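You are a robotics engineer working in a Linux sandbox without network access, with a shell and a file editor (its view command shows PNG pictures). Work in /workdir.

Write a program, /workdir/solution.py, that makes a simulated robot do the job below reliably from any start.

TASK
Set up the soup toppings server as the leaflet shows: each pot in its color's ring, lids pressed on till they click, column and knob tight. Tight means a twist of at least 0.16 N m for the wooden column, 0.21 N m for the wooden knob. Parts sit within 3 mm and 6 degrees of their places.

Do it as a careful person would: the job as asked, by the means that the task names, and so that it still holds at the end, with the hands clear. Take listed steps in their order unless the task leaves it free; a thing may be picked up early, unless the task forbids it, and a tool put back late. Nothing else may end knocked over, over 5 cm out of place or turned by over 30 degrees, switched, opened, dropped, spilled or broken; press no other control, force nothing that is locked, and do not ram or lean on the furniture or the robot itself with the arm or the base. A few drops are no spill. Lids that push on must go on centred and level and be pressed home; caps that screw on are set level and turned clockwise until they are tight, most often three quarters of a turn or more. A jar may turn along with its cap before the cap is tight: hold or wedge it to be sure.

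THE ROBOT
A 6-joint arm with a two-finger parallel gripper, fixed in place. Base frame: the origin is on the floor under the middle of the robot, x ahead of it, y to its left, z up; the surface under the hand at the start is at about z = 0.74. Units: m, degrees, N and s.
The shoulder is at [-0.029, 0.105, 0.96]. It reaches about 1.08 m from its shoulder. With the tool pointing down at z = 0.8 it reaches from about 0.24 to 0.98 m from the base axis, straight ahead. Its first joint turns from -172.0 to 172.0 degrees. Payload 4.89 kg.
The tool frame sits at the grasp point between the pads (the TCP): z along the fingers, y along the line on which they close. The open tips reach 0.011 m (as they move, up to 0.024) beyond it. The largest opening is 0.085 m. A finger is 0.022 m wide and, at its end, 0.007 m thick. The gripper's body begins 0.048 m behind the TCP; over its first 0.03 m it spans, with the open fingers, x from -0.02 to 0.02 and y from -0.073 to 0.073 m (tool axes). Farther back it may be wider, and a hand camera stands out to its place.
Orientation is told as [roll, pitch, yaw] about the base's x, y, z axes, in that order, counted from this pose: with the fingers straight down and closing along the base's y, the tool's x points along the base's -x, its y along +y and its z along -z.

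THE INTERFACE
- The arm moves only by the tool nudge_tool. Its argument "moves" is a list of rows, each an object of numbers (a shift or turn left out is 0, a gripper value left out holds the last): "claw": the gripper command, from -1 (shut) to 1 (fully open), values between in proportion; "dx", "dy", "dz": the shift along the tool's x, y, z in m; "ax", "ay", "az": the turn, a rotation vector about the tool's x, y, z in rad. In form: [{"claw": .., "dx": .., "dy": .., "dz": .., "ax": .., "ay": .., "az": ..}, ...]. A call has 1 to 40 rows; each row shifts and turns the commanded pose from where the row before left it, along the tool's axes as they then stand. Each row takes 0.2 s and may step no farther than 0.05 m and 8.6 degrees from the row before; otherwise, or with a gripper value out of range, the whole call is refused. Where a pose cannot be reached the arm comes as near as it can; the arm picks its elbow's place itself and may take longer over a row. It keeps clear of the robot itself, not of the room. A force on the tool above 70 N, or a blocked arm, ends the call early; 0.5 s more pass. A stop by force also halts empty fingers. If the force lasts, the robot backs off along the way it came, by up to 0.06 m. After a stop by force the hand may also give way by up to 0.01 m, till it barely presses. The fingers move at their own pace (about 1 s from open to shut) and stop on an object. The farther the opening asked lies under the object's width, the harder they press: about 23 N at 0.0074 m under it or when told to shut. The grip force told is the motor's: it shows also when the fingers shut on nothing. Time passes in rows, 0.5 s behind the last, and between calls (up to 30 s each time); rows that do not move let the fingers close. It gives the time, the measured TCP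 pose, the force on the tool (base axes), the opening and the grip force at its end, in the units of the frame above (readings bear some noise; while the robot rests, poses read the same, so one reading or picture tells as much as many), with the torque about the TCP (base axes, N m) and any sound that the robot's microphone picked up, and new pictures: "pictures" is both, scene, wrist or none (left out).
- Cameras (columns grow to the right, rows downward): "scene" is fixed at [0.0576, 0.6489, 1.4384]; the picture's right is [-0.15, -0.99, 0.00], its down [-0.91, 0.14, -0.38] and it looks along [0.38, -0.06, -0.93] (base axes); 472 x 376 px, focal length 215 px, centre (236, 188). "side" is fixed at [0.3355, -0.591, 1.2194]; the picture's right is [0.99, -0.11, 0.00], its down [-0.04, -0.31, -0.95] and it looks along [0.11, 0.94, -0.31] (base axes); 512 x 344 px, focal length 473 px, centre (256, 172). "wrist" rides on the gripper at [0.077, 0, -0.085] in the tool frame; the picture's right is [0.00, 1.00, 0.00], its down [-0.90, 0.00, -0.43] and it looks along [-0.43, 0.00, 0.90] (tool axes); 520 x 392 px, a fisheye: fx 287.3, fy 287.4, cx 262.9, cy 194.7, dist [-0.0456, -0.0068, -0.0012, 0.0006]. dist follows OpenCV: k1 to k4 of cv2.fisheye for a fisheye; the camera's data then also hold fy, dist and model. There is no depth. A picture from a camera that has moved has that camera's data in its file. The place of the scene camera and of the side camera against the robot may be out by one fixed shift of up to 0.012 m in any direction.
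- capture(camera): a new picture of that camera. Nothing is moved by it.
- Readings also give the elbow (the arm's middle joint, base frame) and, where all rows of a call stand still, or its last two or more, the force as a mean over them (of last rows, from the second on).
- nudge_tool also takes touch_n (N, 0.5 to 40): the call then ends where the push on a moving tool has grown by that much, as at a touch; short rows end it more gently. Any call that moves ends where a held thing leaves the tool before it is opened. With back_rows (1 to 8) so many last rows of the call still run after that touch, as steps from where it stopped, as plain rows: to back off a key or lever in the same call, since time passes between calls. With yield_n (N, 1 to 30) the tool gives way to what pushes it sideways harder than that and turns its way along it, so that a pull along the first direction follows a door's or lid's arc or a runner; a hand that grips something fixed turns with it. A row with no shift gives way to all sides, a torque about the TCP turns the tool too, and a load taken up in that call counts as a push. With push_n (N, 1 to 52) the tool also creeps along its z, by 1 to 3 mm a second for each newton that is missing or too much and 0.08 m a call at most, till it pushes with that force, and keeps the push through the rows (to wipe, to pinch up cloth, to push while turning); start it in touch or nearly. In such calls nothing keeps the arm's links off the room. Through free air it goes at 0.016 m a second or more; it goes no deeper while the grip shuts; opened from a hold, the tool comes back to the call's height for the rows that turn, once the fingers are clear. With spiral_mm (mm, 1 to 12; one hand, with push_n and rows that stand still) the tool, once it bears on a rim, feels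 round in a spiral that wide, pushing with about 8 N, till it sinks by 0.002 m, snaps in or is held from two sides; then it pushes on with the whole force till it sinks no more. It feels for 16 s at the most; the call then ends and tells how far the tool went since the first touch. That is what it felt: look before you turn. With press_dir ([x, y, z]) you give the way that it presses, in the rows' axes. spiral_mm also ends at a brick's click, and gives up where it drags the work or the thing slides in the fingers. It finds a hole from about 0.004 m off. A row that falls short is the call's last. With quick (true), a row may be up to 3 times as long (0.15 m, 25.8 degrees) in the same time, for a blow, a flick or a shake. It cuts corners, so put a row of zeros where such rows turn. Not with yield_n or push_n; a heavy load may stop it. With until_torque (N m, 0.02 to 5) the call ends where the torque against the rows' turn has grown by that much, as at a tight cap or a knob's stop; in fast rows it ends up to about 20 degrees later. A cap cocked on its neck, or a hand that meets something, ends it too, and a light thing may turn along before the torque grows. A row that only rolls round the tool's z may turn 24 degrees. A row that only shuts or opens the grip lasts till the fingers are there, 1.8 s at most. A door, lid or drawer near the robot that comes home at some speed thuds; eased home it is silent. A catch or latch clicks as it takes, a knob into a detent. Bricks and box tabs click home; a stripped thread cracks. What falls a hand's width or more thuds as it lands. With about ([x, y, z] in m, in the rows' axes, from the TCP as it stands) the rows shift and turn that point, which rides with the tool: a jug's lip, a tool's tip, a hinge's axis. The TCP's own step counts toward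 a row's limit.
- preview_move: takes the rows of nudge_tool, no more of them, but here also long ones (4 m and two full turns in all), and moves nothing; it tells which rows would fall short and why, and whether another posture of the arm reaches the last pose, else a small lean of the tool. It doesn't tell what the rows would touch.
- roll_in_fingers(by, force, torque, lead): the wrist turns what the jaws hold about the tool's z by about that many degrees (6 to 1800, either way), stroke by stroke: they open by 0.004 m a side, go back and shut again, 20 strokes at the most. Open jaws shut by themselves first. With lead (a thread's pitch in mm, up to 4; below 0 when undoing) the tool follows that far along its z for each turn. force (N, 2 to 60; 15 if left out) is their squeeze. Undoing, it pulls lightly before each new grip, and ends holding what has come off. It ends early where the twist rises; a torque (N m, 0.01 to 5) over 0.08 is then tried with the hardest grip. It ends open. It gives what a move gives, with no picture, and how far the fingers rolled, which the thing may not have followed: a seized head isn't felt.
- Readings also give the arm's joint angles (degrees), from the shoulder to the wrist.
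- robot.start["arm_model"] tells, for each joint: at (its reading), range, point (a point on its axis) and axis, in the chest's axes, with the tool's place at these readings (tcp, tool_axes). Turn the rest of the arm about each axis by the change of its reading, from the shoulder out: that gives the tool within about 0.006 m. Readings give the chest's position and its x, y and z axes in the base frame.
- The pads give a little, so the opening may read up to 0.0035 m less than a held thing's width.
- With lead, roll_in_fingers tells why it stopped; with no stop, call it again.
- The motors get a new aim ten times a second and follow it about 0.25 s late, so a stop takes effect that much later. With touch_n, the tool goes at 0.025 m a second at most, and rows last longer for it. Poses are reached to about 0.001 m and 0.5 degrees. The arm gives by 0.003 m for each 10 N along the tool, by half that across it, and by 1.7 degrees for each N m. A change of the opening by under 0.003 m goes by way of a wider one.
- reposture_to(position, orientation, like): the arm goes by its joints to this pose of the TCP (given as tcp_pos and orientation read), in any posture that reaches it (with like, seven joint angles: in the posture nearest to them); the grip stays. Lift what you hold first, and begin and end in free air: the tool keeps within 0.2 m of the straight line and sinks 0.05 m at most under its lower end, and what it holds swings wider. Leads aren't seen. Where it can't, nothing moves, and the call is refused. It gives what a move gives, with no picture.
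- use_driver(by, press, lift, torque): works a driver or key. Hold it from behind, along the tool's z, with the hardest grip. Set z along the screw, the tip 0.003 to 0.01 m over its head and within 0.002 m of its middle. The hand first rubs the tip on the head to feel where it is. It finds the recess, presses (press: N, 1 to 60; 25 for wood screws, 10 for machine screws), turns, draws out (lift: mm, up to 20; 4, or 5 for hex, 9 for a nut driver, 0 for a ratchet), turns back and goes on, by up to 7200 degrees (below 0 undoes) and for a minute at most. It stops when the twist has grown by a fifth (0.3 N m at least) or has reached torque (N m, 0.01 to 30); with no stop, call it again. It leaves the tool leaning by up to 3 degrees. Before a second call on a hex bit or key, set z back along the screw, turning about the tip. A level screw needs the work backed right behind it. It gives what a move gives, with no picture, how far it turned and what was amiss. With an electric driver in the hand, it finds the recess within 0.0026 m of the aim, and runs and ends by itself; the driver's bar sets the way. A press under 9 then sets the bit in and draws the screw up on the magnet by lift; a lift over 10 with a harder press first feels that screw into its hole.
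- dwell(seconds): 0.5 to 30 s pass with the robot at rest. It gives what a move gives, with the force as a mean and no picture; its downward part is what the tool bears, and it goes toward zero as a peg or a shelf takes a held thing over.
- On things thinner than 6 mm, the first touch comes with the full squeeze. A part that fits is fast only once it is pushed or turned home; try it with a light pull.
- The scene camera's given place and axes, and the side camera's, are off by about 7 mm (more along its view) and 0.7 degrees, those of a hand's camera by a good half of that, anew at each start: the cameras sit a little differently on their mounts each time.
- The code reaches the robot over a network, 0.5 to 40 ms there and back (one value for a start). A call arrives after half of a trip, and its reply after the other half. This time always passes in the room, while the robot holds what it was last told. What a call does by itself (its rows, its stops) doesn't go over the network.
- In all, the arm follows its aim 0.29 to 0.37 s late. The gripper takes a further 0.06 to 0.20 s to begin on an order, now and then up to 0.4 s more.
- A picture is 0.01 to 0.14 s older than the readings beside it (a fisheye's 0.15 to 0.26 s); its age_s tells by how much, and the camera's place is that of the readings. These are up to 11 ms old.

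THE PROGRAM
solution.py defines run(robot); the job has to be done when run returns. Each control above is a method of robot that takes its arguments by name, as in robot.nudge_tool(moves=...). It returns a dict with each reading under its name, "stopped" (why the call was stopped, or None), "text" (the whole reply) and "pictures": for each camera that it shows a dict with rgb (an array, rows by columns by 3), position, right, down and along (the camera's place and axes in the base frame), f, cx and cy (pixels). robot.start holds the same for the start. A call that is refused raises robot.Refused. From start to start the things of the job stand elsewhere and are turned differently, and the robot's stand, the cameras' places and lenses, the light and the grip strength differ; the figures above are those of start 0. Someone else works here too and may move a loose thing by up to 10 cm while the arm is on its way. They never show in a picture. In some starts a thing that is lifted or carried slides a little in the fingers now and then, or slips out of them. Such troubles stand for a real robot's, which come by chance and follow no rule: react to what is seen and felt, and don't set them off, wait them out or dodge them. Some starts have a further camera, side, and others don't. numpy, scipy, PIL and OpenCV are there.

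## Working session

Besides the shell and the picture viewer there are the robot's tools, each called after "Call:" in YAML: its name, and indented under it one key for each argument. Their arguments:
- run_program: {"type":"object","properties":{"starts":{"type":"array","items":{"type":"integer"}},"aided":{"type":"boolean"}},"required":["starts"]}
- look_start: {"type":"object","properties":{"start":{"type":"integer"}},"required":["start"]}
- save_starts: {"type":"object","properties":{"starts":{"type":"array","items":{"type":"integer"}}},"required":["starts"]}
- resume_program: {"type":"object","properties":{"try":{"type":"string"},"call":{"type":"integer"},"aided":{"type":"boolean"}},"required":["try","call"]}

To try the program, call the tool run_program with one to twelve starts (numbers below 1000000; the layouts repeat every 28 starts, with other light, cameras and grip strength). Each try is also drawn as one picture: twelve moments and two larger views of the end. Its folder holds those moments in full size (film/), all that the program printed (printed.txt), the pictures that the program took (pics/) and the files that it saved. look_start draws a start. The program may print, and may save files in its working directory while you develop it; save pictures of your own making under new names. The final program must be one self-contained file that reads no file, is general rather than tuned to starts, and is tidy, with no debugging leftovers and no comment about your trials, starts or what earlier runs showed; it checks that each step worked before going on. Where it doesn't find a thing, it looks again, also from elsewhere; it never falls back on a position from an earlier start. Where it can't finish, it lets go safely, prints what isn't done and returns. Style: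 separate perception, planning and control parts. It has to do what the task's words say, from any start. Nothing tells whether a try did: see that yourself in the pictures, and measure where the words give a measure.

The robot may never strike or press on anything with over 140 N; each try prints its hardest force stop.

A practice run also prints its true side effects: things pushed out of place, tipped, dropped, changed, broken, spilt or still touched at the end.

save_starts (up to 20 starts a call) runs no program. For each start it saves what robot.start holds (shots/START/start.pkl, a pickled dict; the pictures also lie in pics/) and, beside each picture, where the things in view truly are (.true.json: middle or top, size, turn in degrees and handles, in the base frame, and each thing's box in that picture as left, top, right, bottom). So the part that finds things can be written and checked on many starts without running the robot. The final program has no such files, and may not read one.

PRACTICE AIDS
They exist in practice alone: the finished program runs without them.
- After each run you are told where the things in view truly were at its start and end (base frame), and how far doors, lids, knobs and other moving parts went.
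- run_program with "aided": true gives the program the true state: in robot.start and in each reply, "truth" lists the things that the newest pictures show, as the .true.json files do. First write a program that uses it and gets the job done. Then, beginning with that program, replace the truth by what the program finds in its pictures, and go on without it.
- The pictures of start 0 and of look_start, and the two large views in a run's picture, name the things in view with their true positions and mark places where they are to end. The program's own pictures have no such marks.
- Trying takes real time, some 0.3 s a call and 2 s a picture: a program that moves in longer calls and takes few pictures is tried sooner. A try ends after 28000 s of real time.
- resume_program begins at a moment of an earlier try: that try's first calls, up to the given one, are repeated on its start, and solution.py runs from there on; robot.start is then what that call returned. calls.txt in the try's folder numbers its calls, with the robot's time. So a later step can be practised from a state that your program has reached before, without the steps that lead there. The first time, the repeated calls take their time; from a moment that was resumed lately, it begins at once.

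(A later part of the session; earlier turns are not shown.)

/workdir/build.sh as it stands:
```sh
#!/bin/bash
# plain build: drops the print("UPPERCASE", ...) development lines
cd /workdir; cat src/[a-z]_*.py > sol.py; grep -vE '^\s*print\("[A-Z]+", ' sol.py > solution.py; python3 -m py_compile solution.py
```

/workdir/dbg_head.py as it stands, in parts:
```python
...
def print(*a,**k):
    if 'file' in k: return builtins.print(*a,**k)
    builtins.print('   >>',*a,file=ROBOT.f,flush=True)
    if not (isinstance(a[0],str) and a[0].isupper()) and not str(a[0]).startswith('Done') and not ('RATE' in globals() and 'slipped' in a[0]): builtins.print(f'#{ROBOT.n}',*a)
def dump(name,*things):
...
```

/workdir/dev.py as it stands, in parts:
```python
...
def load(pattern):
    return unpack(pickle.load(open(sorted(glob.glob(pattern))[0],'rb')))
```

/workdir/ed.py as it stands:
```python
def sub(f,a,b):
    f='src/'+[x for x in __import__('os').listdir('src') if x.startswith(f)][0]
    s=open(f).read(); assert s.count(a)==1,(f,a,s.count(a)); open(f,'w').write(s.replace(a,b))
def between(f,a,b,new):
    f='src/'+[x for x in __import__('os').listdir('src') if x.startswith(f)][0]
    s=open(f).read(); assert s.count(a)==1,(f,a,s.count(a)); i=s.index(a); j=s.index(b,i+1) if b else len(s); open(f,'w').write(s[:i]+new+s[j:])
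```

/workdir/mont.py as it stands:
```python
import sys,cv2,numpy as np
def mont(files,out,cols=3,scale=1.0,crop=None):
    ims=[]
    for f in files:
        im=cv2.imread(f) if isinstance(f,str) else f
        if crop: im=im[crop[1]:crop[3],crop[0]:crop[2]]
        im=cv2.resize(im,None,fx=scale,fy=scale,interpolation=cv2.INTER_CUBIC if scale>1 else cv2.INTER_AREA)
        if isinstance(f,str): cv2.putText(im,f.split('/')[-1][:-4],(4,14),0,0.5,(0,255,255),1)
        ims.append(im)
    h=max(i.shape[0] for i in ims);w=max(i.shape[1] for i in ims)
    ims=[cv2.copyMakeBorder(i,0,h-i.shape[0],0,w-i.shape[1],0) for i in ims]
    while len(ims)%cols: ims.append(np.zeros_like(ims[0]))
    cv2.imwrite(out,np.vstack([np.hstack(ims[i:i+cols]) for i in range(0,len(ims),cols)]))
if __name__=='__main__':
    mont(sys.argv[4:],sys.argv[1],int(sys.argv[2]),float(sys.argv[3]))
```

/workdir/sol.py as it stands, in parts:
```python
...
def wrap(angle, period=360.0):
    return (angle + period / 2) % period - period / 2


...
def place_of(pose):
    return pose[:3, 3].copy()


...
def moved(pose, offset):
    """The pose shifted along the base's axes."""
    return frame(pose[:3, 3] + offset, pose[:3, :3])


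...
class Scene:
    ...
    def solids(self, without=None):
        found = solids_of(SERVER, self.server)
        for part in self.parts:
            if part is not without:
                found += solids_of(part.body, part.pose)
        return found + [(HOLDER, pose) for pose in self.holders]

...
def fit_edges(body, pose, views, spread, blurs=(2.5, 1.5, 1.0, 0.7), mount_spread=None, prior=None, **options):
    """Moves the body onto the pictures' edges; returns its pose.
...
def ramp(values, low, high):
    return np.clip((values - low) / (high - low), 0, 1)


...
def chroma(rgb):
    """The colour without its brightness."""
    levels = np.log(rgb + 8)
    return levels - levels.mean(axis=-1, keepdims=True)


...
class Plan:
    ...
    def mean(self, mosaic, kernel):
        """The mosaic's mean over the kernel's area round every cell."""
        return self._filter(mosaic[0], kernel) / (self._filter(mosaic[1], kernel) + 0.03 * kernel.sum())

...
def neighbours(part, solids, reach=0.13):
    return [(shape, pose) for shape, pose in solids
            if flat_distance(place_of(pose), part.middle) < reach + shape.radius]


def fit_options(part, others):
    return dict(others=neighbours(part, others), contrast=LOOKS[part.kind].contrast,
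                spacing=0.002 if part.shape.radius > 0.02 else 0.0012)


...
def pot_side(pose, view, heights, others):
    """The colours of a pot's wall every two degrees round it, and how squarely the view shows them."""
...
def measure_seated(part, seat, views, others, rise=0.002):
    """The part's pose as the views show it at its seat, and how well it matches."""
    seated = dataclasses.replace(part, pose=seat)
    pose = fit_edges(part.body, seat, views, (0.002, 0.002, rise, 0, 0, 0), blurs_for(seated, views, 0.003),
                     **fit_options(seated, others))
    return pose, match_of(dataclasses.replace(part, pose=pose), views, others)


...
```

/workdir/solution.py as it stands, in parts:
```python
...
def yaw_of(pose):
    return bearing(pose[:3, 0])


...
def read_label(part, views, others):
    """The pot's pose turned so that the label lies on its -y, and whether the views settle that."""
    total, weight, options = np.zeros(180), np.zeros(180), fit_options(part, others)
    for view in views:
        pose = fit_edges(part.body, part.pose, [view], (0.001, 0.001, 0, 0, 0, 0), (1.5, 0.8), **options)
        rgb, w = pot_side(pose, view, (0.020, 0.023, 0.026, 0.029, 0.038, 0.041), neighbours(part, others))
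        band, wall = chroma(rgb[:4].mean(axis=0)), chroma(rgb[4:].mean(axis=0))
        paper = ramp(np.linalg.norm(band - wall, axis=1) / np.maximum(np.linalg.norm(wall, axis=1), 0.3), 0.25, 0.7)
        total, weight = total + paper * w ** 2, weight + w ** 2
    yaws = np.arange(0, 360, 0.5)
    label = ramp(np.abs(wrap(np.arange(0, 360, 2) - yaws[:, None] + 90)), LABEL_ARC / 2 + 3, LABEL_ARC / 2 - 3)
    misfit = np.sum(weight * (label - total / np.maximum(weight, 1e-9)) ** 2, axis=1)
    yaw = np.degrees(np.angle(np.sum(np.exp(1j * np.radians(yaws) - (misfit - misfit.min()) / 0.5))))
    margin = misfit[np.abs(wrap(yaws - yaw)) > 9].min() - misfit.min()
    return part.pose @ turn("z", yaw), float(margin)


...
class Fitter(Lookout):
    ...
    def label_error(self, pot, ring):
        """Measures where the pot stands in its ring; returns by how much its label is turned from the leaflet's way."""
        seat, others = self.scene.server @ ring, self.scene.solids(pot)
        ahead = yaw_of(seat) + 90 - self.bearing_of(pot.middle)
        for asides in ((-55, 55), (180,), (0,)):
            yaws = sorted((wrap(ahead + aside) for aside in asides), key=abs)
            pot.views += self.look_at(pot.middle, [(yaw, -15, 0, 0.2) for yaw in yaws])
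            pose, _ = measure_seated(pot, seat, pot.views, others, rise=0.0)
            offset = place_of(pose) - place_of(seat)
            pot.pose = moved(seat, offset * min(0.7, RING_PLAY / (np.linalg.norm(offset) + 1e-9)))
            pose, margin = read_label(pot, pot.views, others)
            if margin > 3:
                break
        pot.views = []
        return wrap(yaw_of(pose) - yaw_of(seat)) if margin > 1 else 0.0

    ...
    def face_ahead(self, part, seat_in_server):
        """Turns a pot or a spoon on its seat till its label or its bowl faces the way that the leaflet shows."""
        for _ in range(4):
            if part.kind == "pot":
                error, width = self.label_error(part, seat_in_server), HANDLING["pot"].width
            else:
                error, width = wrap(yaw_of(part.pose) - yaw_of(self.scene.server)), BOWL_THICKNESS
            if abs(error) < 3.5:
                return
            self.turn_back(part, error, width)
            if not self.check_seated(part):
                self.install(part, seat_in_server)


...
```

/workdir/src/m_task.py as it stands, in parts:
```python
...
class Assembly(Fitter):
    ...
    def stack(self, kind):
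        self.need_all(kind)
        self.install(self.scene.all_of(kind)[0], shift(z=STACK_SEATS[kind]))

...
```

View /workdir/v/v1.png

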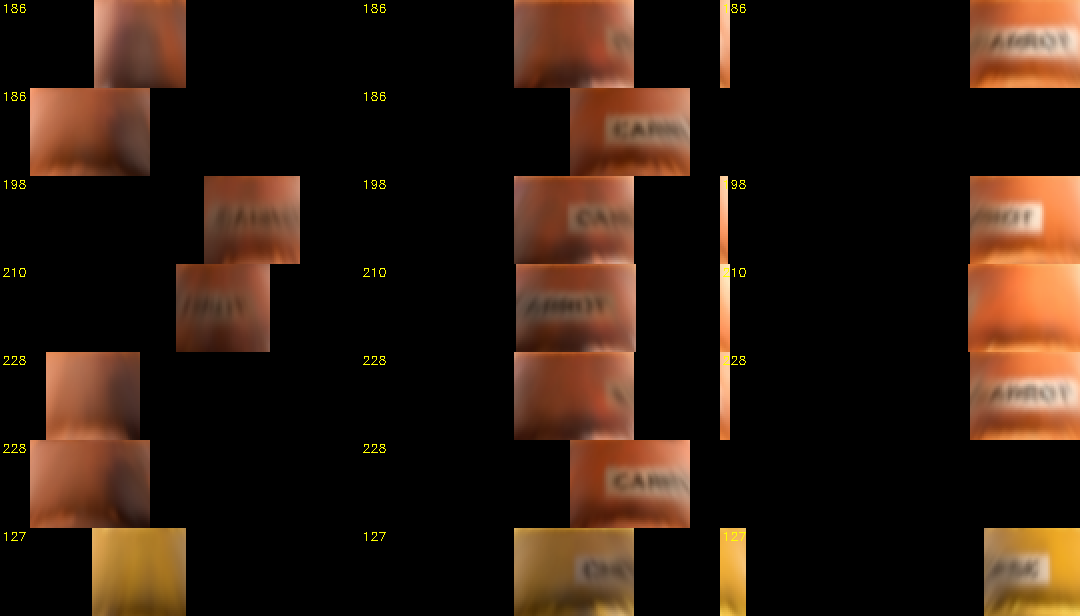

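```bash
cd /workdir; cat > t_l2.py <<'E'
from dev import *
import re,os
data=[]
for run in sorted(glob.glob('runs/037_start*')+glob.glob('runs/034_start*')):
    n=0
    ex=sorted(int(os.path.basename(f)[1:5]) for f in glob.glob(run+'/d*_examine.pkl'))
    for l in open(run+'/trace.txt'):
        if l.startswith('#'): n=int(l[1:].split()[0])
        if '>> LABEL' in l:
            f=l.split(); err,margin=float(f[4]),float(f[5])
            try:
                part,seat,views=load(f'{run}/d{n:04d}_seated.pkl')
                _,_,scene=load(f'{run}/d{max(e for e in ex if e<n):04d}_examine.pkl')
            except Exception as e: print(run,n,e); continue
            me=[p for p in scene.parts if p.name==part.name][0]
            others=scene.solids(me)
            pose,_=measure_seated(part,seat,views,others,rise=0.0)
            part.pose=moved(seat,(place_of(pose)-place_of(seat))*0.7)
            options=fit_options(part,others); strips=[]
            for view in views:
                pose = fit_edges(part.body, part.pose, [view], (0.001, 0.001, 0, 0, 0, 0), (1.5, 0.8), **options)
                rgb,_=pot_side(pose,view,np.arange(0,0.047,0.001),[])
                ws=np.array([pot_side(pose, view, (h,), neighbours(part, others))[1] for h in (0.014,0.018,0.020,0.041)])
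                strips.append((rgb,ws))
            data.append((run[5:],n,part.name,err,margin,strips))
pickle.dump(data,open('cache/labels.pkl','wb')); print(len(data))
E
time python3 - < t_l2.py
```

```text
125
real	0m27.710s
user	0m27.063s
sys	0m0.502s
```

```bash
cd /workdir; cat > t_l3.py <<'E'
from dev import *
data=pickle.load(open('cache/labels.pkl','rb'))
fix={('037_start66',186):37,('037_start66',198):0,('037_start66',210):-66,('037_start66',228):33}
ang=np.arange(0,360,2)
# mean vertical profile inside and outside
I=[];O=[]
for run,n,name,err,m,strips in data:
    err=fix.get((run,n),err)
    d=np.abs(wrap(ang-err+90))
    for rgb,ws in strips:
        ok=ws[2:].min(0)>1.5
        L=np.log(rgb+8); s=np.linalg.norm(chroma(rgb),axis=2); l=L.mean(2); mx=L.max(2); mn=L.min(2)
        F=np.stack([s-s[38],l-l[38],mx-mx[38],mn-mn[38]],-1)
        I.append(F[:,ok&(d<50)]);O.append(F[:,ok&(d>66)])
I=np.concatenate(I,1);O=np.concatenate(O,1)
for h in range(8,46): print(h,np.round(I[h].mean(0),2),np.round(I[h].std(0),2),np.round(O[h].mean(0),2),np.round(O[h].std(0),2))
E
python3 - < t_l3.py
```

```text
8 [ 0.11 -0.49 -0.42 -0.57] [0.17 0.28 0.24 0.35] [ 0.09 -0.44 -0.38 -0.5 ] [0.21 0.28 0.24 0.38]
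9 [ 0.12 -0.54 -0.47 -0.63] [0.18 0.24 0.2  0.31] [ 0.1  -0.5  -0.44 -0.58] [0.22 0.24 0.2  0.35]
10 [ 0.12 -0.55 -0.48 -0.64] [0.18 0.2  0.17 0.28] [ 0.1  -0.53 -0.47 -0.6 ] [0.21 0.21 0.17 0.33]
11 [ 0.1  -0.53 -0.47 -0.6 ] [0.17 0.18 0.14 0.27] [ 0.08 -0.52 -0.47 -0.58] [0.2  0.19 0.14 0.31]
12 [ 0.08 -0.49 -0.44 -0.55] [0.16 0.16 0.12 0.25] [ 0.06 -0.49 -0.45 -0.53] [0.19 0.18 0.12 0.29]
13 [ 0.05 -0.44 -0.41 -0.48] [0.14 0.15 0.11 0.23] [ 0.05 -0.44 -0.41 -0.48] [0.17 0.17 0.12 0.28]
14 [ 0.02 -0.39 -0.38 -0.41] [0.12 0.14 0.1  0.21] [ 0.04 -0.39 -0.37 -0.42] [0.16 0.16 0.11 0.26]
15 [-0.02 -0.32 -0.34 -0.31] [0.12 0.14 0.1  0.21] [ 0.03 -0.35 -0.32 -0.37] [0.15 0.15 0.11 0.25]
16 [-0.09 -0.22 -0.28 -0.16] [0.12 0.13 0.09 0.21] [ 0.03 -0.3  -0.28 -0.32] [0.14 0.15 0.1  0.23]
17 [-0.17 -0.08 -0.2   0.05] [0.14 0.13 0.09 0.22] [ 0.03 -0.26 -0.24 -0.28] [0.13 0.14 0.1  0.22]
18 [-0.25  0.1  -0.08  0.27] [0.17 0.13 0.12 0.23] [ 0.03 -0.23 -0.21 -0.24] [0.12 0.13 0.09 0.21]
19 [-0.31  0.24  0.03  0.45] [0.21 0.15 0.16 0.25] [ 0.03 -0.2  -0.18 -0.21] [0.11 0.12 0.08 0.19]
20 [-0.33  0.33  0.1   0.55] [0.24 0.17 0.2  0.27] [ 0.02 -0.17 -0.16 -0.19] [0.1  0.11 0.08 0.18]
21 [-0.34  0.33  0.1   0.56] [0.26 0.18 0.23 0.28] [ 0.02 -0.15 -0.14 -0.17] [0.09 0.1  0.08 0.16]
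22 [-0.34  0.28  0.04  0.5 ] [0.27 0.2  0.25 0.3 ] [ 0.02 -0.14 -0.12 -0.15] [0.09 0.1  0.07 0.15]
23 [-0.33  0.21 -0.03  0.42] [0.28 0.21 0.27 0.31] [ 0.02 -0.12 -0.11 -0.14] [0.08 0.09 0.07 0.13]
24 [-0.33  0.16 -0.07  0.37] [0.28 0.22 0.28 0.32] [ 0.02 -0.11 -0.1  -0.12] [0.07 0.08 0.06 0.12]
25 [-0.33  0.14 -0.09  0.35] [0.29 0.24 0.28 0.34] [ 0.02 -0.1  -0.09 -0.11] [0.06 0.07 0.06 0.11]
26 [-0.33  0.14 -0.09  0.36] [0.29 0.24 0.29 0.35] [ 0.02 -0.09 -0.08 -0.1 ] [0.06 0.07 0.06 0.1 ]
27 [-0.32  0.16 -0.07  0.37] [0.29 0.23 0.28 0.34] [ 0.01 -0.08 -0.07 -0.09] [0.05 0.06 0.05 0.09]
28 [-0.32  0.2  -0.03  0.41] [0.28 0.22 0.27 0.32] [ 0.01 -0.07 -0.06 -0.08] [0.04 0.06 0.05 0.08]
29 [-0.33  0.28  0.05  0.49] [0.27 0.2  0.25 0.3 ] [ 0.01 -0.06 -0.05 -0.07] [0.04 0.05 0.04 0.07]
30 [-0.33  0.38  0.15  0.6 ] [0.26 0.18 0.22 0.28] [ 0.01 -0.05 -0.04 -0.06] [0.03 0.04 0.04 0.06]
31 [-0.32  0.43  0.2   0.64] [0.24 0.16 0.2  0.26] [ 0.01 -0.04 -0.04 -0.05] [0.03 0.04 0.03 0.05]
32 [-0.29  0.39  0.19  0.59] [0.2  0.14 0.17 0.23] [ 0.   -0.03 -0.03 -0.04] [0.03 0.03 0.03 0.04]
33 [-0.24  0.28  0.11  0.44] [0.16 0.11 0.13 0.19] [ 0.   -0.03 -0.02 -0.03] [0.02 0.03 0.03 0.04]
34 [-0.15  0.14  0.03  0.25] [0.11 0.09 0.09 0.15] [ 0.   -0.02 -0.02 -0.02] [0.02 0.02 0.02 0.03]
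35 [-0.08  0.04 -0.01  0.1 ] [0.06 0.06 0.05 0.1 ] [ 0.   -0.01 -0.01 -0.01] [0.02 0.02 0.02 0.02]
36 [-0.03  0.   -0.01  0.03] [0.03 0.03 0.03 0.05] [ 0.   -0.01 -0.01 -0.01] [0.01 0.01 0.01 0.02]
37 [-0.01 -0.   -0.01  0.  ] [0.01 0.01 0.01 0.02] [ 0. -0. -0. -0.] [0.01 0.01 0.01 0.01]
38 [0. 0. 0. 0.] [0. 0. 0. 0.] [0. 0. 0. 0.] [0. 0. 0. 0.]
39 [0.   0.   0.01 0.  ] [0.01 0.01 0.01 0.01] [0. 0. 0. 0.] [0.01 0.01 0.01 0.01]
40 [0.01 0.01 0.01 0.  ] [0.01 0.01 0.01 0.02] [0.   0.01 0.01 0.  ] [0.01 0.01 0.01 0.02]
41 [0.01 0.01 0.01 0.  ] [0.02 0.01 0.01 0.02] [0.   0.01 0.01 0.01] [0.01 0.02 0.01 0.02]
42 [ 0.01  0.01  0.02 -0.  ] [0.02 0.02 0.02 0.03] [0.01 0.01 0.01 0.  ] [0.02 0.02 0.02 0.03]
43 [ 0.03  0.    0.02 -0.02] [0.03 0.02 0.02 0.04] [ 0.02  0.    0.01 -0.01] [0.03 0.03 0.02 0.04]
44 [ 0.05 -0.    0.03 -0.04] [0.05 0.03 0.03 0.07] [ 0.04 -0.    0.02 -0.03] [0.05 0.03 0.02 0.06]
45 [ 0.08  0.01  0.06 -0.05] [0.09 0.04 0.05 0.1 ] [ 0.07  0.01  0.05 -0.04] [0.07 0.04 0.04 0.08]
```

```bash
cd /workdir; cat > t_l4.py <<'E'
from dev import *
data=pickle.load(open('cache/labels.pkl','rb'))
fix={('037_start66',186):37,('037_start66',198):0,('037_start66',210):-66,('037_start66',228):33}
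ang=np.arange(0,360,2)
def read(strips,feat,arc):
    total,weight=np.zeros(180),np.zeros(180)
    for rgb,ws in strips:
        w=ws[2:].min(0); total+=feat(rgb)*w**2; weight+=w**2
    yaws = np.arange(0, 360, 0.5)
    label = ramp(np.abs(wrap(ang - yaws[:, None] + 90)), arc / 2 + 3, arc / 2 - 3)
    misfit = np.sum(weight * (label - total / np.maximum(weight, 1e-9)) ** 2, axis=1)
    yaw = np.degrees(np.angle(np.sum(np.exp(1j * np.radians(yaws) - (misfit - misfit.min()) / 0.5))))
    return yaw, misfit[np.abs(wrap(yaws - yaw)) > 9].min() - misfit.min(), misfit.min()
def old(rgb):
    band, wall = chroma(rgb[[20,23,26,29]].mean(axis=0)), chroma(rgb[[38,41]].mean(axis=0))
    return ramp(np.linalg.norm(band - wall, axis=1) / np.maximum(np.linalg.norm(wall, axis=1), 0.3), 0.25, 0.7)
def mk(a,lo,hi,mode):
    def f(rgb):
        L=np.log(rgb+8); l=L.mean(2) if mode=='mean' else L.min(2)
        return ramp(l[31]-(1-a)*l[37]-a*l[25],lo,hi)
    return f
for name,f in [('old',old)]+[(str(p),mk(*p)) for p in [(0,.05,.3,'mean'),(0.3,.06,.25,'mean'),(0.5,.06,.25,'mean'),(0.3,.04,.2,'mean'),(0.3,.08,.3,'min'),(0.5,.08,.25,'min')]]:
  for arc in (116,118,120):
    r=np.array([(wrap(read(d[5],f,arc)[0]-fix.get(d[:2],d[3])),*read(d[5],f,arc)[1:]) for d in data])
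    print(name,arc,'err',np.round([r[:,0].mean(),r[:,0].std()],2),np.round(np.sort(np.abs(r[:,0]))[-4:],1),'margin',np.round(np.percentile(r[:,1],[0,2,5,50]),1),'misfit',np.round(np.percentile(r[:,2],[50,95,100]),1))
E
python3 - < t_l4.py
```

```text
old 116 err [0.23 6.69] [ 1.1  4.8 36.6 65.1] margin [ 2.3  3.9  8.7 27.2] misfit [ 4.1 22.6 42.6]
old 118 err [0.28 6.82] [ 0.5  6.  37.6 66.1] margin [ 2.3  3.9  8.4 25.6] misfit [ 5.3 25.4 42.6]
old 120 err [0.34 6.95] [ 1.6  7.  38.6 67.1] margin [ 2.3  3.9  7.  22.9] misfit [ 7.6 29.  44.5]
(0, 0.05, 0.3, 'mean') 116 err [-0.66 38.93] [177.7 178.8 178.8 179.2] margin [ 0.   0.   3.7 28.5] misfit [ 6.  48.5 65.4]
(0, 0.05, 0.3, 'mean') 118 err [-0.57 39.11] [177.7 178.8 178.8 179.2] margin [ 0.   0.   3.8 27.9] misfit [ 6.  48.7 65.4]
(0, 0.05, 0.3, 'mean') 120 err [-0.52 39.21] [177.7 178.8 178.8 179.2] margin [ 0.   0.   3.9 25.4] misfit [ 8.3 49.6 65.4]
(0.3, 0.06, 0.25, 'mean') 116 err [-0.7  29.74] [ 77.4 177.7 178.6 178.9] margin [ 0.   0.5  7.5 27.4] misfit [ 5.5 39.9 67.9]
(0.3, 0.06, 0.25, 'mean') 118 err [-0.65 29.82] [ 78.4 177.7 178.8 178.9] margin [ 0.   0.5  6.7 26.6] misfit [ 6.5 42.  67.9]
(0.3, 0.06, 0.25, 'mean') 120 err [-0.6  29.89] [ 79.4 177.7 178.8 178.9] margin [ 0.   0.5  6.5 24.1] misfit [ 8.6 44.7 67.9]
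(0.5, 0.06, 0.25, 'mean') 116 err [-0.07  5.92] [ 5.8 30.2 40.5 41.2] margin [ 1.3  4.   8.2 24.7] misfit [ 7.7 31.  59.8]
(0.5, 0.06, 0.25, 'mean') 118 err [ 1.42 16.94] [ 31.2  41.6  42.2 177.4] margin [ 0.   3.1  7.8 22.6] misfit [ 9.4 33.5 64.4]
(0.5, 0.06, 0.25, 'mean') 120 err [ 1.47 17.04] [ 32.2  42.6  43.2 177.7] margin [ 0.   2.6  6.4 20.1] misfit [11.9 36.9 69. ]
(0.3, 0.04, 0.2, 'mean') 116 err [-0.01  5.98] [19.3 27.4 40.3 40.4] margin [ 0.   3.3  9.5 28.6] misfit [ 3.4 26.4 67.8]
(0.3, 0.04, 0.2, 'mean') 118 err [0.29 7.54] [28.4 41.3 41.4 52.9] margin [ 1.2  2.8  9.2 27.9] misfit [ 4.1 27.7 71.2]
(0.3, 0.04, 0.2, 'mean') 120 err [ 0.94 10.4 ] [42.3 42.4 57.5 76.1] margin [ 1.5  2.9  8.8 25.9] misfit [ 5.9 30.3 75.4]
(0.3, 0.08, 0.3, 'min') 116 err [-0.11  5.29] [ 5.4 23.5 33.3 41.7] margin [ 1.2  5.9 10.  28.7] misfit [ 4.3 24.9 55.7]
(0.3, 0.08, 0.3, 'min') 118 err [-0.07  5.44] [ 5.3 24.5 34.6 42.7] margin [ 1.2  5.5  9.8 27.9] misfit [ 4.7 26.  55.7]
(0.3, 0.08, 0.3, 'min') 120 err [-0.02  5.59] [ 5.2 25.5 35.6 43.7] margin [ 1.2  5.1  9.7 25.6] misfit [ 6.8 27.6 57.1]
(0.5, 0.08, 0.25, 'min') 116 err [-0.02  4.96] [ 4.9 20.6 28.7 41.7] margin [ 0.5  7.8  9.5 28. ] misfit [ 4.3 23.6 57.6]
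(0.5, 0.08, 0.25, 'min') 118 err [0.02 5.15] [ 4.9 21.6 30.5 42.7] margin [ 0.6  6.4  8.5 26.5] misfit [ 5.2 25.5 59.9]
(0.5, 0.08, 0.25, 'min') 120 err [0.08 5.32] [ 6.1 22.6 31.8 43.7] margin [ 0.6  4.6  8.4 24.2] misfit [ 8.  28.2 62.9]
```

```bash
cd /workdir; sed '/^for name,f in/,$d' t_l4.py > t_l5.py; cat >> t_l5.py <<'E'
def comb(lo,hi,a):
    def f(rgb):
        L=np.log(rgb+8)
        return ramp(np.linalg.norm(L[31]-(1-a)*L[37]-a*L[25],axis=1),lo,hi)
    return f
def both(g): return lambda rgb: np.maximum(old(rgb),g(rgb))
def summ(g): return lambda rgb: np.minimum(old(rgb)+g(rgb),1)
for name,f in [('max min',both(mk(.5,.08,.25,'min'))),('max min .2',both(mk(.5,.06,.2,'min'))),('max mean',both(mk(.5,.05,.2,'mean'))),('sum',summ(mk(.5,.08,.25,'min')))]+[(str(p),comb(*p)) for p in [(.1,.3,.5),(.08,.25,.5),(.1,.4,.3),(.1,.3,.3)]]+[('max'+str(p),both(comb(*p))) for p in [(.1,.3,.5),(.1,.4,.5),(.08,.25,.5)]]:
  for arc in (116,118):
    r=np.array([(wrap(read(d[5],f,arc)[0]-fix.get(d[:2],d[3])),*read(d[5],f,arc)[1:]) for d in data])
    print(name,arc,'err',np.round([r[:,0].mean(),r[:,0].std()],2),np.round(np.sort(np.abs(r[:,0]))[-4:],1),'margin',np.round(np.percentile(r[:,1],[0,2,5,50]),1),'misfit',np.round(np.percentile(r[:,2],[50,95,100]),1),[data[i][:3] for i in np.argsort(-np.abs(r[:,0]))[:2]])
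E
python3 - < t_l5.py
```

```text
max min 116 err [-0.18  1.98] [ 1.6  4.5  4.9 20.6] margin [ 3.1  8.1 11.8 28.7] misfit [ 2.4 10.8 28.1] [('037_start66', 210, 'orange pot'), ('037_start66', 198, 'orange pot')]
max min 118 err [-0.15  2.03] [ 1.3  3.5  4.9 21.6] margin [ 3.1  7.8 11.4 27. ] misfit [ 3.2 11.8 29.5] [('037_start66', 210, 'orange pot'), ('037_start66', 198, 'orange pot')]
max min .2 116 err [-0.16  1.93] [ 1.8  5.1  5.3 19.3] margin [ 6.5  9.7 13.2 28.6] misfit [ 2.6  9.2 27.3] [('037_start66', 210, 'orange pot'), ('037_start66', 198, 'orange pot')]
max min .2 118 err [-0.13  1.96] [ 1.6  4.1  5.2 20.3] margin [ 5.8  9.2 13.  28.1] misfit [ 2.7  9.7 28.3] [('037_start66', 210, 'orange pot'), ('037_start66', 198, 'orange pot')]
max mean 116 err [-0.26  2.66] [ 1.7  3.5  4.9 28.9] margin [ 2.5  9.1 13.1 28.2] misfit [ 2.4 11.  23.9] [('037_start66', 210, 'orange pot'), ('037_start66', 198, 'orange pot')]
max mean 118 err [-0.22  2.73] [ 1.7  2.4  4.9 29.9] margin [ 2.5  8.8 12.9 26.8] misfit [ 3.3 12.9 24.3] [('037_start66', 210, 'orange pot'), ('037_start66', 198, 'orange pot')]
sum 116 err [-0.19  1.99] [ 1.6  4.7  5.1 20.5] margin [ 4.6  8.4 13.4 29. ] misfit [ 2.6  9.5 23.8] [('037_start66', 210, 'orange pot'), ('037_start66', 198, 'orange pot')]
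sum 118 err [-0.15  2.03] [ 1.4  3.6  5.  21.5] margin [ 4.6  8.5 13.3 28.5] misfit [ 2.7  9.8 24.5] [('037_start66', 210, 'orange pot'), ('037_start66', 198, 'orange pot')]
(0.1, 0.3, 0.5) 116 err [-0.29  3.05] [ 4.3  5.1 20.2 25.4] margin [ 0.2  7.9 13.1 28.7] misfit [ 3.3 19.4 34.2] [('037_start68', 164, 'yellow pot'), ('037_start66', 210, 'orange pot')]
(0.1, 0.3, 0.5) 118 err [-0.27  3.25] [ 5.1  5.8 21.2 27.6] margin [ 0.3  6.6 12.8 27.6] misfit [ 4.5 20.4 37. ] [('037_start68', 164, 'yellow pot'), ('037_start66', 210, 'orange pot')]
(0.08, 0.25, 0.5) 116 err [-0.26  2.61] [ 4.9  5.4 19.1 19.3] margin [ 0.2 10.1 12.9 28.9] misfit [ 2.6 15.4 27.2] [('037_start66', 210, 'orange pot'), ('037_start68', 164, 'yellow pot')]
(0.08, 0.25, 0.5) 118 err [-0.25  2.91] [ 4.   5.3 20.3 23.2] margin [ 0.1  8.1 12.7 28.4] misfit [ 3.1 15.8 28.5] [('037_start68', 164, 'yellow pot'), ('037_start66', 210, 'orange pot')]
(0.1, 0.4, 0.3) 116 err [-0.5   4.24] [ 4.8  5.4 26.2 38.6] margin [ 1.4  6.8 12.8 28.7] misfit [ 3.6 19.6 57.5] [('037_start68', 164, 'yellow pot'), ('037_start66', 210, 'orange pot')]
(0.1, 0.4, 0.3) 118 err [-0.47  4.35] [ 3.8  5.3 27.2 39.7] margin [ 1.4  6.2 12.8 28.2] misfit [ 4.2 20.6 60.2] [('037_start68', 164, 'yellow pot'), ('037_start66', 210, 'orange pot')]
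(0.1, 0.3, 0.3) 116 err [-0.41  3.46] [ 5.1  5.4 19.9 31.8] margin [ 1.2  8.3 13.3 29.2] misfit [ 2.8 21.1 42.8] [('037_start68', 164, 'yellow pot'), ('037_start66', 210, 'orange pot')]
(0.1, 0.3, 0.3) 118 err [-0.39  3.66] [ 4.   5.4 20.9 34.2] margin [ 1.3  7.6 13.1 28.7] misfit [ 3.  21.6 44.7] [('037_start68', 164, 'yellow pot'), ('037_start66', 210, 'orange pot')]
max(0.1, 0.3, 0.5) 116 err [-0.18  1.97] [ 1.7  4.4  5.1 20.2] margin [ 3.6  8.6 13.4 28.8] misfit [ 2.4  9.2 15.4] [('037_start66', 210, 'orange pot'), ('037_start66', 198, 'orange pot')]
max(0.1, 0.3, 0.5) 118 err [-0.14  2.01] [ 1.5  3.3  5.1 21.2] margin [ 3.6  8.8 13.1 27.9] misfit [ 2.8 10.8 17. ] [('037_start66', 210, 'orange pot'), ('037_start66', 198, 'orange pot')]
max(0.1, 0.4, 0.5) 116 err [-0.26  2.67] [ 1.6  3.7  4.8 29.1] margin [ 2.6  8.6 13.  28. ] misfit [ 2.3 13.  18.9] [('037_start66', 210, 'orange pot'), ('037_start66', 198, 'orange pot')]
max(0.1, 0.4, 0.5) 118 err [-0.22  2.74] [ 1.3  2.6  4.8 30.1] margin [ 2.6  8.5 12.6 26.7] misfit [ 3.3 14.3 20.9] [('037_start66', 210, 'orange pot'), ('037_start66', 198, 'orange pot')]
max(0.08, 0.25, 0.5) 116 err [-0.17  1.94] [ 1.9  5.1  5.4 19.3] margin [ 6.3 10.2 13.7 28.8] misfit [ 2.5  8.4 14.1] [('037_start66', 210, 'orange pot'), ('037_start66', 198, 'orange pot')]
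max(0.08, 0.25, 0.5) 118 err [-0.14  1.97] [ 1.7  4.   5.3 20.3] margin [ 5.4  9.7 13.4 28.5] misfit [ 2.5  8.8 15.3] [('037_start66', 210, 'orange pot'), ('037_start66', 198, 'orange pot')]
```

```bash
cd /workdir; python3 - <<'E'
exec(open('ed.py').read())
sub('e_','''        rgb, w = pot_side(pose, view, (0.020, 0.023, 0.026, 0.029, 0.038, 0.041), neighbours(part, others))
        band, wall = chroma(rgb[:4].mean(axis=0)), chroma(rgb[4:].mean(axis=0))
        paper = ramp(np.linalg.norm(band - wall, axis=1) / np.maximum(np.linalg.norm(wall, axis=1), 0.3), 0.25, 0.7)
        total, weight = total + paper * w ** 2, weight + w ** 2
''','''        rgb, w = pot_side(pose, view, (0.021, 0.025, 0.028, 0.031, 0.037, 0.041), neighbours(part, others))
        band, wall = chroma(rgb[:4].mean(axis=0)), chroma(rgb[4:].mean(axis=0))
        paper = ramp(np.linalg.norm(band - wall, axis=1) / np.maximum(np.linalg.norm(wall, axis=1), 0.3), 0.25, 0.7)
        # In the shade the paper may take the wall's colour, but its blank edge stays paler than print and wall.
        _, text, _, blank, above, _ = np.log(rgb.min(axis=2) + 8)
        paper = np.maximum(paper, ramp(blank - (text + above) / 2, 0.06, 0.2))
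        total, weight = total + paper * w ** 2, weight + w ** 2
''')
sub('m_','''            if margin > 3:
''','''            if margin > 8:
''')
sub('m_','''            if abs(error) < 3.5:
''','''            if abs(error) < 3.2:
''')
E
./build.sh; cat > t_l6.py <<'E'
from dev import *
import re,os
fix={('037_start66',186):37,('037_start66',198):-5,('037_start66',210):-71,('037_start66',228):33}
R=[]
for run in sorted(glob.glob('runs/037_start*')+glob.glob('runs/034_start*')):
    n=0
    ex=sorted(int(os.path.basename(f)[1:5]) for f in glob.glob(run+'/d*_examine.pkl'))
    for l in open(run+'/trace.txt'):
        if l.startswith('#'): n=int(l[1:].split()[0])
        if '>> LABEL' in l:
            f=l.split(); err,margin=float(f[4]),float(f[5])
            part,seat,views=load(f'{run}/d{n:04d}_seated.pkl')
            _,_,scene=load(f'{run}/d{max(e for e in ex if e<n):04d}_examine.pkl')
            me=[p for p in scene.parts if p.name==part.name][0]
            others=scene.solids(me)
            pose,_=measure_seated(part,seat,views,others,rise=0.0)
            part.pose=moved(seat,(place_of(pose)-place_of(seat))*0.7)
            pose,m=read_label(part,views,others)
            e=wrap(yaw_of(pose)-yaw_of(seat)-fix.get((run[5:],n),err)); R.append((e,m))
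            if abs(e)>1.5 or m<9: print(run,n,part.name,err,margin,round(e,1),round(m,1))
print(np.mean(R,0),np.std(R,0))
E
python3 - < t_l6.py; wc -l solution.py; awk 'length>120' solution.py | head
```

```text
runs/034_start56 128 yellow pot -24.4 12.0 1.8 17.4
runs/034_start62 218 purple pot -34.6 5.9 -0.2 8.6
runs/037_start66 186 orange pot 37.5 3.1 -4.0 10.8
runs/037_start66 210 orange pot -103.5 4.7 -15.4 6.6
runs/037_start68 164 yellow pot -33.7 5.4 0.8 5.5
[-0.0367 27.8688] [1.4991 8.8291]
2938 solution.py
```

```bash
cd /workdir; wc -l src/*.py; sed -n 1,330p solution.py
```

```text
    23 src/a_head.py
   224 src/b_geometry.py
   178 src/c_parts.py
   260 src/d_camera.py
   744 src/e_find.py
   166 src/f_fallen.py
    89 src/g_kinematics.py
   409 src/h_planner.py
   126 src/i_control.py
   219 src/k_lookout.py
   511 src/m_task.py
  2949 total
"""Assembles the soup toppings server in the leaflet's order.

Parts of this file:
  geometry     poses, the shapes of the parts, and what is known of the scene
  perception   finding and measuring the things in the pictures
  planning     reach, grips, view points and routes
  control      arm and gripper moves
  task         looking round, handling the parts, and the leaflet's steps, each with its checks

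Lengths are in metres, angles in degrees, poses are 4 x 4 matrices in the base frame.
"""
import contextlib
import copy
import dataclasses
import functools
import itertools

import cv2
import numpy as np
from scipy.ndimage import minimum_filter
from scipy.optimize import linear_sum_assignment
from scipy.spatial.transform import Rotation


# ======================================================================================
# Geometry
# ======================================================================================

UP = np.array([0.0, 0.0, 1.0])


def unit(v):
    v = np.asarray(v, float)
    return v / np.maximum(np.linalg.norm(v, axis=-1, keepdims=True), 1e-12)


def wrap(angle, period=360.0):
    return (angle + period / 2) % period - period / 2


def heading(angle):
    return np.array([np.cos(np.radians(angle)), np.sin(np.radians(angle)), 0.0])


def bearing(v):
    return float(np.degrees(np.arctan2(v[1], v[0])))


def angle_between(a, b):
    return float(np.degrees(np.arccos(np.clip(unit(a) @ unit(b), -1, 1))))


def frame(position=(0, 0, 0), axes=None):
    pose = np.eye(4)
    pose[:3, 3] = position
    if axes is not None:
        pose[:3, :3] = axes
    return pose


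def shift(x=0.0, y=0.0, z=0.0):
    return frame((x, y, z))


def turn(axis, angle):
    return frame(axes=Rotation.from_euler(axis, angle, degrees=True).as_matrix())


def swing(a, b):
    """The smallest rotation matrix that takes direction a to direction b."""
    return Rotation.from_rotvec(unit(np.cross(a, b)) * np.radians(angle_between(a, b))).as_matrix()


def along(position, axis):
    """A pose with its z along the axis and its y level."""
    return frame(position) @ turn("z", bearing(axis)) @ turn("y", angle_between(axis, UP))


def inverse(pose):
    return frame(-pose[:3, :3].T @ pose[:3, 3], pose[:3, :3].T)


def apply(pose, points):
    return np.asarray(points, float) @ pose[:3, :3].T + pose[:3, 3]


def place_of(pose):
    return pose[:3, 3].copy()


def tilt_of(pose):
    return angle_between(pose[:3, 2], UP)


def lean_of(pose):
    """How far the pose's z is from the vertical, either way up."""
    return abs(wrap(tilt_of(pose), 180))


def yaw_of(pose):
    return bearing(pose[:3, 0])


def moved(pose, offset):
    """The pose shifted along the base's axes."""
    return frame(pose[:3, 3] + offset, pose[:3, :3])


def raised(poses, height):
    return shift(z=height) @ poses


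def flat_distance(a, b):
    return float(np.hypot(*(np.asarray(a)[:2] - np.asarray(b)[:2])))


def circle(radius, height=0.0, count=24):
    angles = np.linspace(0, 2 * np.pi, count, endpoint=False)
    return np.c_[radius * np.cos(angles), radius * np.sin(angles), np.full(count, height)]


class Shape:
    """A solid of revolution, given by its outline (radius, height) in millimetres.

    rims are the outline's corners that show as circles; sides are the outline's
    segments that show as silhouettes. Both default to all of them. A shape that is
    not opaque only bounds a slimmer thing beyond its last side, and is taken to hide nothing.
    """

    CELL = 0.00025
    MARGIN = 0.1

    def __init__(self, outline, rims=None, sides=None, opaque=True):
        self.outline, self.opaque = np.array(outline, float) / 1000, opaque
        count = len(outline)
        self.rims = [i for i in range(count) if outline[i][0] > 0] if rims is None else rims
        rising = [i for i in range(count - 1) if outline[i + 1][1] > outline[i][1] and outline[i][0] > 0]
        self.sides = rising if sides is None else sides
        self.radius, self.height = self.outline.max(axis=0)
        self.foot = self.outline[:, 1].min()
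        self.hull = np.concatenate([circle(r, h, 16) for r, h in self.outline])
        self.core = self.hull if opaque else self.hull[:16 * (max(self.sides) + 2)]
        cells = (self.outline - (0, self.foot - self.MARGIN)) / self.CELL
        air = np.ones((cells.max(axis=0) + self.MARGIN / self.CELL)[::-1].astype(int), np.uint8)
        cv2.fillPoly(air, [np.round(cells * 16).astype(np.int32)], 0, shift=4)
        self.field = cv2.distanceTransform(air, cv2.DIST_L2, cv2.DIST_MASK_PRECISE) * self.CELL

    @property
    def overturned(self):
        """The solid's pose when it is turned upside down in its own place."""
        return shift(z=self.height + self.foot) @ turn("x", 180)

    @property
    def stubby(self):
        return self.height < 4 * self.radius

    @functools.cache
    def skin(self, spacing):
        """Points all over the solid's surface; one that is not opaque counts as no thicker than at its foot."""
        corners = np.minimum(self.outline, (self.radius if self.opaque else self.outline[1, 0], np.inf))
        return np.concatenate([circle(r, h, int(2 * np.pi * r / spacing) + 1)
                               for a, b in zip(corners, np.roll(corners, -1, axis=0)) if a[0] + b[0] > 0
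                               for r, h in np.linspace(a, b, int(np.linalg.norm(b - a) / spacing) + 1, endpoint=False)])

    def distance(self, points):
        """How far points in the solid's own frame are from it: 0 inside, MARGIN or more if far."""
        r = (np.hypot(points[..., 0], points[..., 1]) / self.CELL + 0.5).astype(int)
        h = ((points[..., 2] - self.foot + self.MARGIN) / self.CELL + 0.5).astype(int)
        rows, cols = self.field.shape
        return self.field[np.clip(h, 0, rows - 1), np.minimum(r, cols - 1)]

    def hides(self, points, eye):
        """Which points the solid hides from the eye (all in the solid's own frame)."""
        rays = unit(eye - points)
        middle = np.array([0, 0, (self.height + self.foot) / 2])
        reach = np.hypot(self.radius, self.height - middle[2])
        ahead = np.sum((middle - points) * rays, axis=1)
        half = np.sqrt(np.maximum(reach ** 2 - np.sum((middle - points) ** 2, axis=1) + ahead ** 2, 0))
        near = (half > 0) & (ahead + half > 0) & self.opaque
        start = np.maximum(ahead - half, 0)[near, None]
        steps = start + ((ahead + half)[near, None] - start) * np.linspace(0, 1, 48) ** 1.4
        hidden = np.zeros(len(points), bool)
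        hidden[near] = self.distance(points[near, None] + steps[..., None] * rays[near, None]).min(axis=1) == 0
        return hidden

    def edges(self, eye, spacing):
        """Points on the edges as seen from the eye, with their tangents and outward directions."""
        found = [np.zeros((3, 0, 3))]
        for i in self.rims:
            r, h = self.outline[i]
            a = np.linspace(0, 2 * np.pi, max(12, int(2 * np.pi * r / spacing)), endpoint=False)
            radial = np.c_[np.cos(a), np.sin(a), 0 * a]
            before = unit(self.outline[i] - self.outline[i - 1])
            after = unit(self.outline[(i + 1) % len(self.outline)] - self.outline[i])
            out_h, out_r = unit(before + after) * (-1, 1)
            found.append((r * radial + h * UP, np.cross(UP, radial), out_r * radial + abs(out_h) * UP))
        for i in self.sides:
            (r0, h0), (r1, h1) = self.outline[i], self.outline[i + 1]
            slope = (r1 - r0) / (h1 - h0)
            cosine = (r0 + slope * (eye[2] - h0)) / max(np.hypot(eye[0], eye[1]), 1e-9)
            count = int(np.hypot(r1 - r0, h1 - h0) / spacing)
            if abs(cosine) > 0.95 or count < 1:
                continue
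            h = h0 + (h1 - h0) * (np.arange(count)[:, None] + 0.5) / count
            for sign in (-1, 1):
                radial = heading(bearing(eye) + sign * np.degrees(np.arccos(cosine)))
                ones = np.ones((count, 1))
                found.append(((r0 + slope * (h - h0)) * radial + h * UP,
                              ones * unit(slope * radial + UP), ones * unit(radial - slope * UP)))
        return [np.concatenate(column) for column in zip(*found)]


class Bowl:
    """Half an ellipsoid that is open toward -y. Like a Shape it gives its edges, but it hides nothing."""

    def __init__(self, centre, radii):
        self.centre, self.radii = np.array(centre) / 1000, np.array(radii) / 1000

    @staticmethod
    def hides(points, _eye):
        return np.zeros(len(points), bool)

    def edges(self, eye, spacing):
        eye = (eye - self.centre) / self.radii
        ring = circle(1.0, count=int(2 * np.pi * self.radii.max() / spacing))
        back, rim = ring @ swing(UP, eye).T, ring[:, [0, 2, 1]]
        back, rim = back[back[:, 1] > 0], rim[(rim @ eye > 0) | (eye[1] < 0)]
        points, tangents = np.r_[back, rim], np.r_[np.cross(eye, back), np.cross((0, 1, 0), rim)]
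        return points * self.radii + self.centre, unit(tangents * self.radii), points


def lying_stance(shape, yaw):
    """The pose of a solid that lies with its middle at the origin and its top toward the yaw."""
    return turn("z", yaw) @ turn("y", 90) @ shift(z=-shape.height / 2)


def tube(inner, outer, height, **options):
    return Shape([(inner, 0), (outer, 0), (outer, height), (inner, height)], **options)


def body_of(shape):
    """A body is a list of shapes, each with its pose in the body."""
    return [(shape, np.eye(4))]


def solids_of(body, pose):
    return [(shape, pose @ local) for shape, local in body]


# ======================================================================================
# The parts and the scene
# ======================================================================================

# The server's frame lies in the middle of its top, with x toward the yellow ring.
# In the leaflet the pots' labels face its -y, and the spoons' bowls spread along its x.
TABLE_GUESS = 0.74
TABLE_DEPTH, TABLE_WIDTH = 0.80, 1.32
WALL_GAP = 0.05    # walls may stand this near the table's back and sides
BOARD = 0.008
SLAB_HEIGHT = 0.022
SLAB = Shape([(0, -22), (113, -22), (113, -1), (112.2, 0), (0, 0)], rims=[3], sides=[])
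STUD = Shape([(0, 0), (2.5, 0), (2.5, 10), (0, 10)], rims=[], sides=[])
RING = tube(26, 29.3, 10)
SOCKET = tube(6.2, 8.5, 28, rims=[2, 3])
RING_PLACES = [shift(*0.0732 * heading(60 * i)) for i in range(6)]
SOCKET_PLACES = [shift(*0.0982 * heading(90 + 120 * i)) for i in range(3)]
SERVER = body_of(SLAB) + body_of(STUD) + [(RING, p) for p in RING_PLACES] + [(SOCKET, p) for p in SOCKET_PLACES]
HUES = {"yellow": 42, "green": 112, "red": 359, "blue": 216, "orange": 22, "purple": 288}

# Each part's frame lies in the middle of its foot.
SHAPES = {
    "pot": Shape([(0, 0), (25, 0), (24.9, 46.2), (22.6, 47.5), (22.6, 42), (0, 42)], rims=[1, 2, 3], sides=[1]),
    "lid": Shape([(26, 0), (29.3, 0), (29.3, 1), (29.3, 9), (28.5, 9.7), (17.5, 9.7), (17.5, 8), (26, 8)],
                 rims=[2, 4, 5], sides=[2]),
    "column": Shape([(0, 0), (12, 0), (12, 105), (2.5, 105), (2.5, 121), (0, 121)], rims=[1, 2, 4]),
    "dish": Shape([(3.3, 0), (34, 0), (50.2, 22), (46, 22), (30, 4), (3.3, 4)], rims=[2, 5], sides=[]),
    "knob": Shape([(0, 0), (9, 0), (9, 20), (14, 27), (14, 41), (9, 46), (0, 46)], rims=[1, 3, 4, 5]),
    "spoon": Shape([(0, 0), (4.4, 0), (4.4, 66), (2, 68), (2, 84), (11.5, 93), (11.5, 106), (0, 115)],
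                   rims=[1], sides=[1, 3], opaque=False),
}
# Seen from above, a spoon that lies shows its bowl's full width.
FLAT_SPOON = Shape([(0, 0), (4.4, 0), (4.4, 66), (2, 68), (2, 85), (6.3, 88), (9.3, 93), (10.6, 98), (10.6, 103),
                    (9.3, 108), (6.3, 112.5), (0, 115.3)], rims=[1], sides=[1, 3, 4, 5, 6, 7, 8, 9, 10], opaque=False)
COUNTS = {"pot": 6, "lid": 6, "dish": 1, "column": 1, "spoon": 3, "knob": 1}
RING_PLAY = 0.001
LID_SEAT = 0.0402
STACK_SEATS = {"column": 0.0, "dish": 0.105, "knob": 0.109}
THREAD_PITCH = 0.001
HOLDER = tube(6.3, 8.8, 28, rims=[1, 2, 3], sides=[1])
LABEL_ARC = 118.0
SPOON_SHOULDER = 0.068
BOWL = Bowl((0, -2.3, 100.3), (11, 4.1, 15))

# The leaflet's frame lies in the middle of its lower edge, with x pointing behind it.
LEAFLET_WIDTH, LEAFLET_LENGTH = 0.42, 0.305
LEAFLET_SLOPE = turn("y", 29.0)[:3, 2]


@dataclasses.dataclass(eq=False)
class Part:
    kind: str
    pose: np.ndarray
    colour: str = ""
    tints: np.ndarray = None    # how well a pot matched each colour when it was first seen
    views: list = dataclasses.field(default_factory=list)
    match: float = 0.0
    in_holder: bool = False
    placed: bool = False
    strayed: bool = False    # it has been found elsewhere, and may be either way up
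    perched: bool = False    # it rests on or against another thing, at any slant

    @property
    def name(self):
        return f"{self.colour} {self.kind}".strip()

    @property
    def shape(self):
        return SHAPES[self.kind]

    @property
    def body(self):
        if self.kind == "spoon" and (self.lying or self.perched):
            return body_of(FLAT_SPOON)
        return body_of(self.shape) + (body_of(HOLDER) if self.in_holder else [])

    @property
    def middle(self):
        return apply(self.pose, self.shape.height / 2 * UP)

    @property
```

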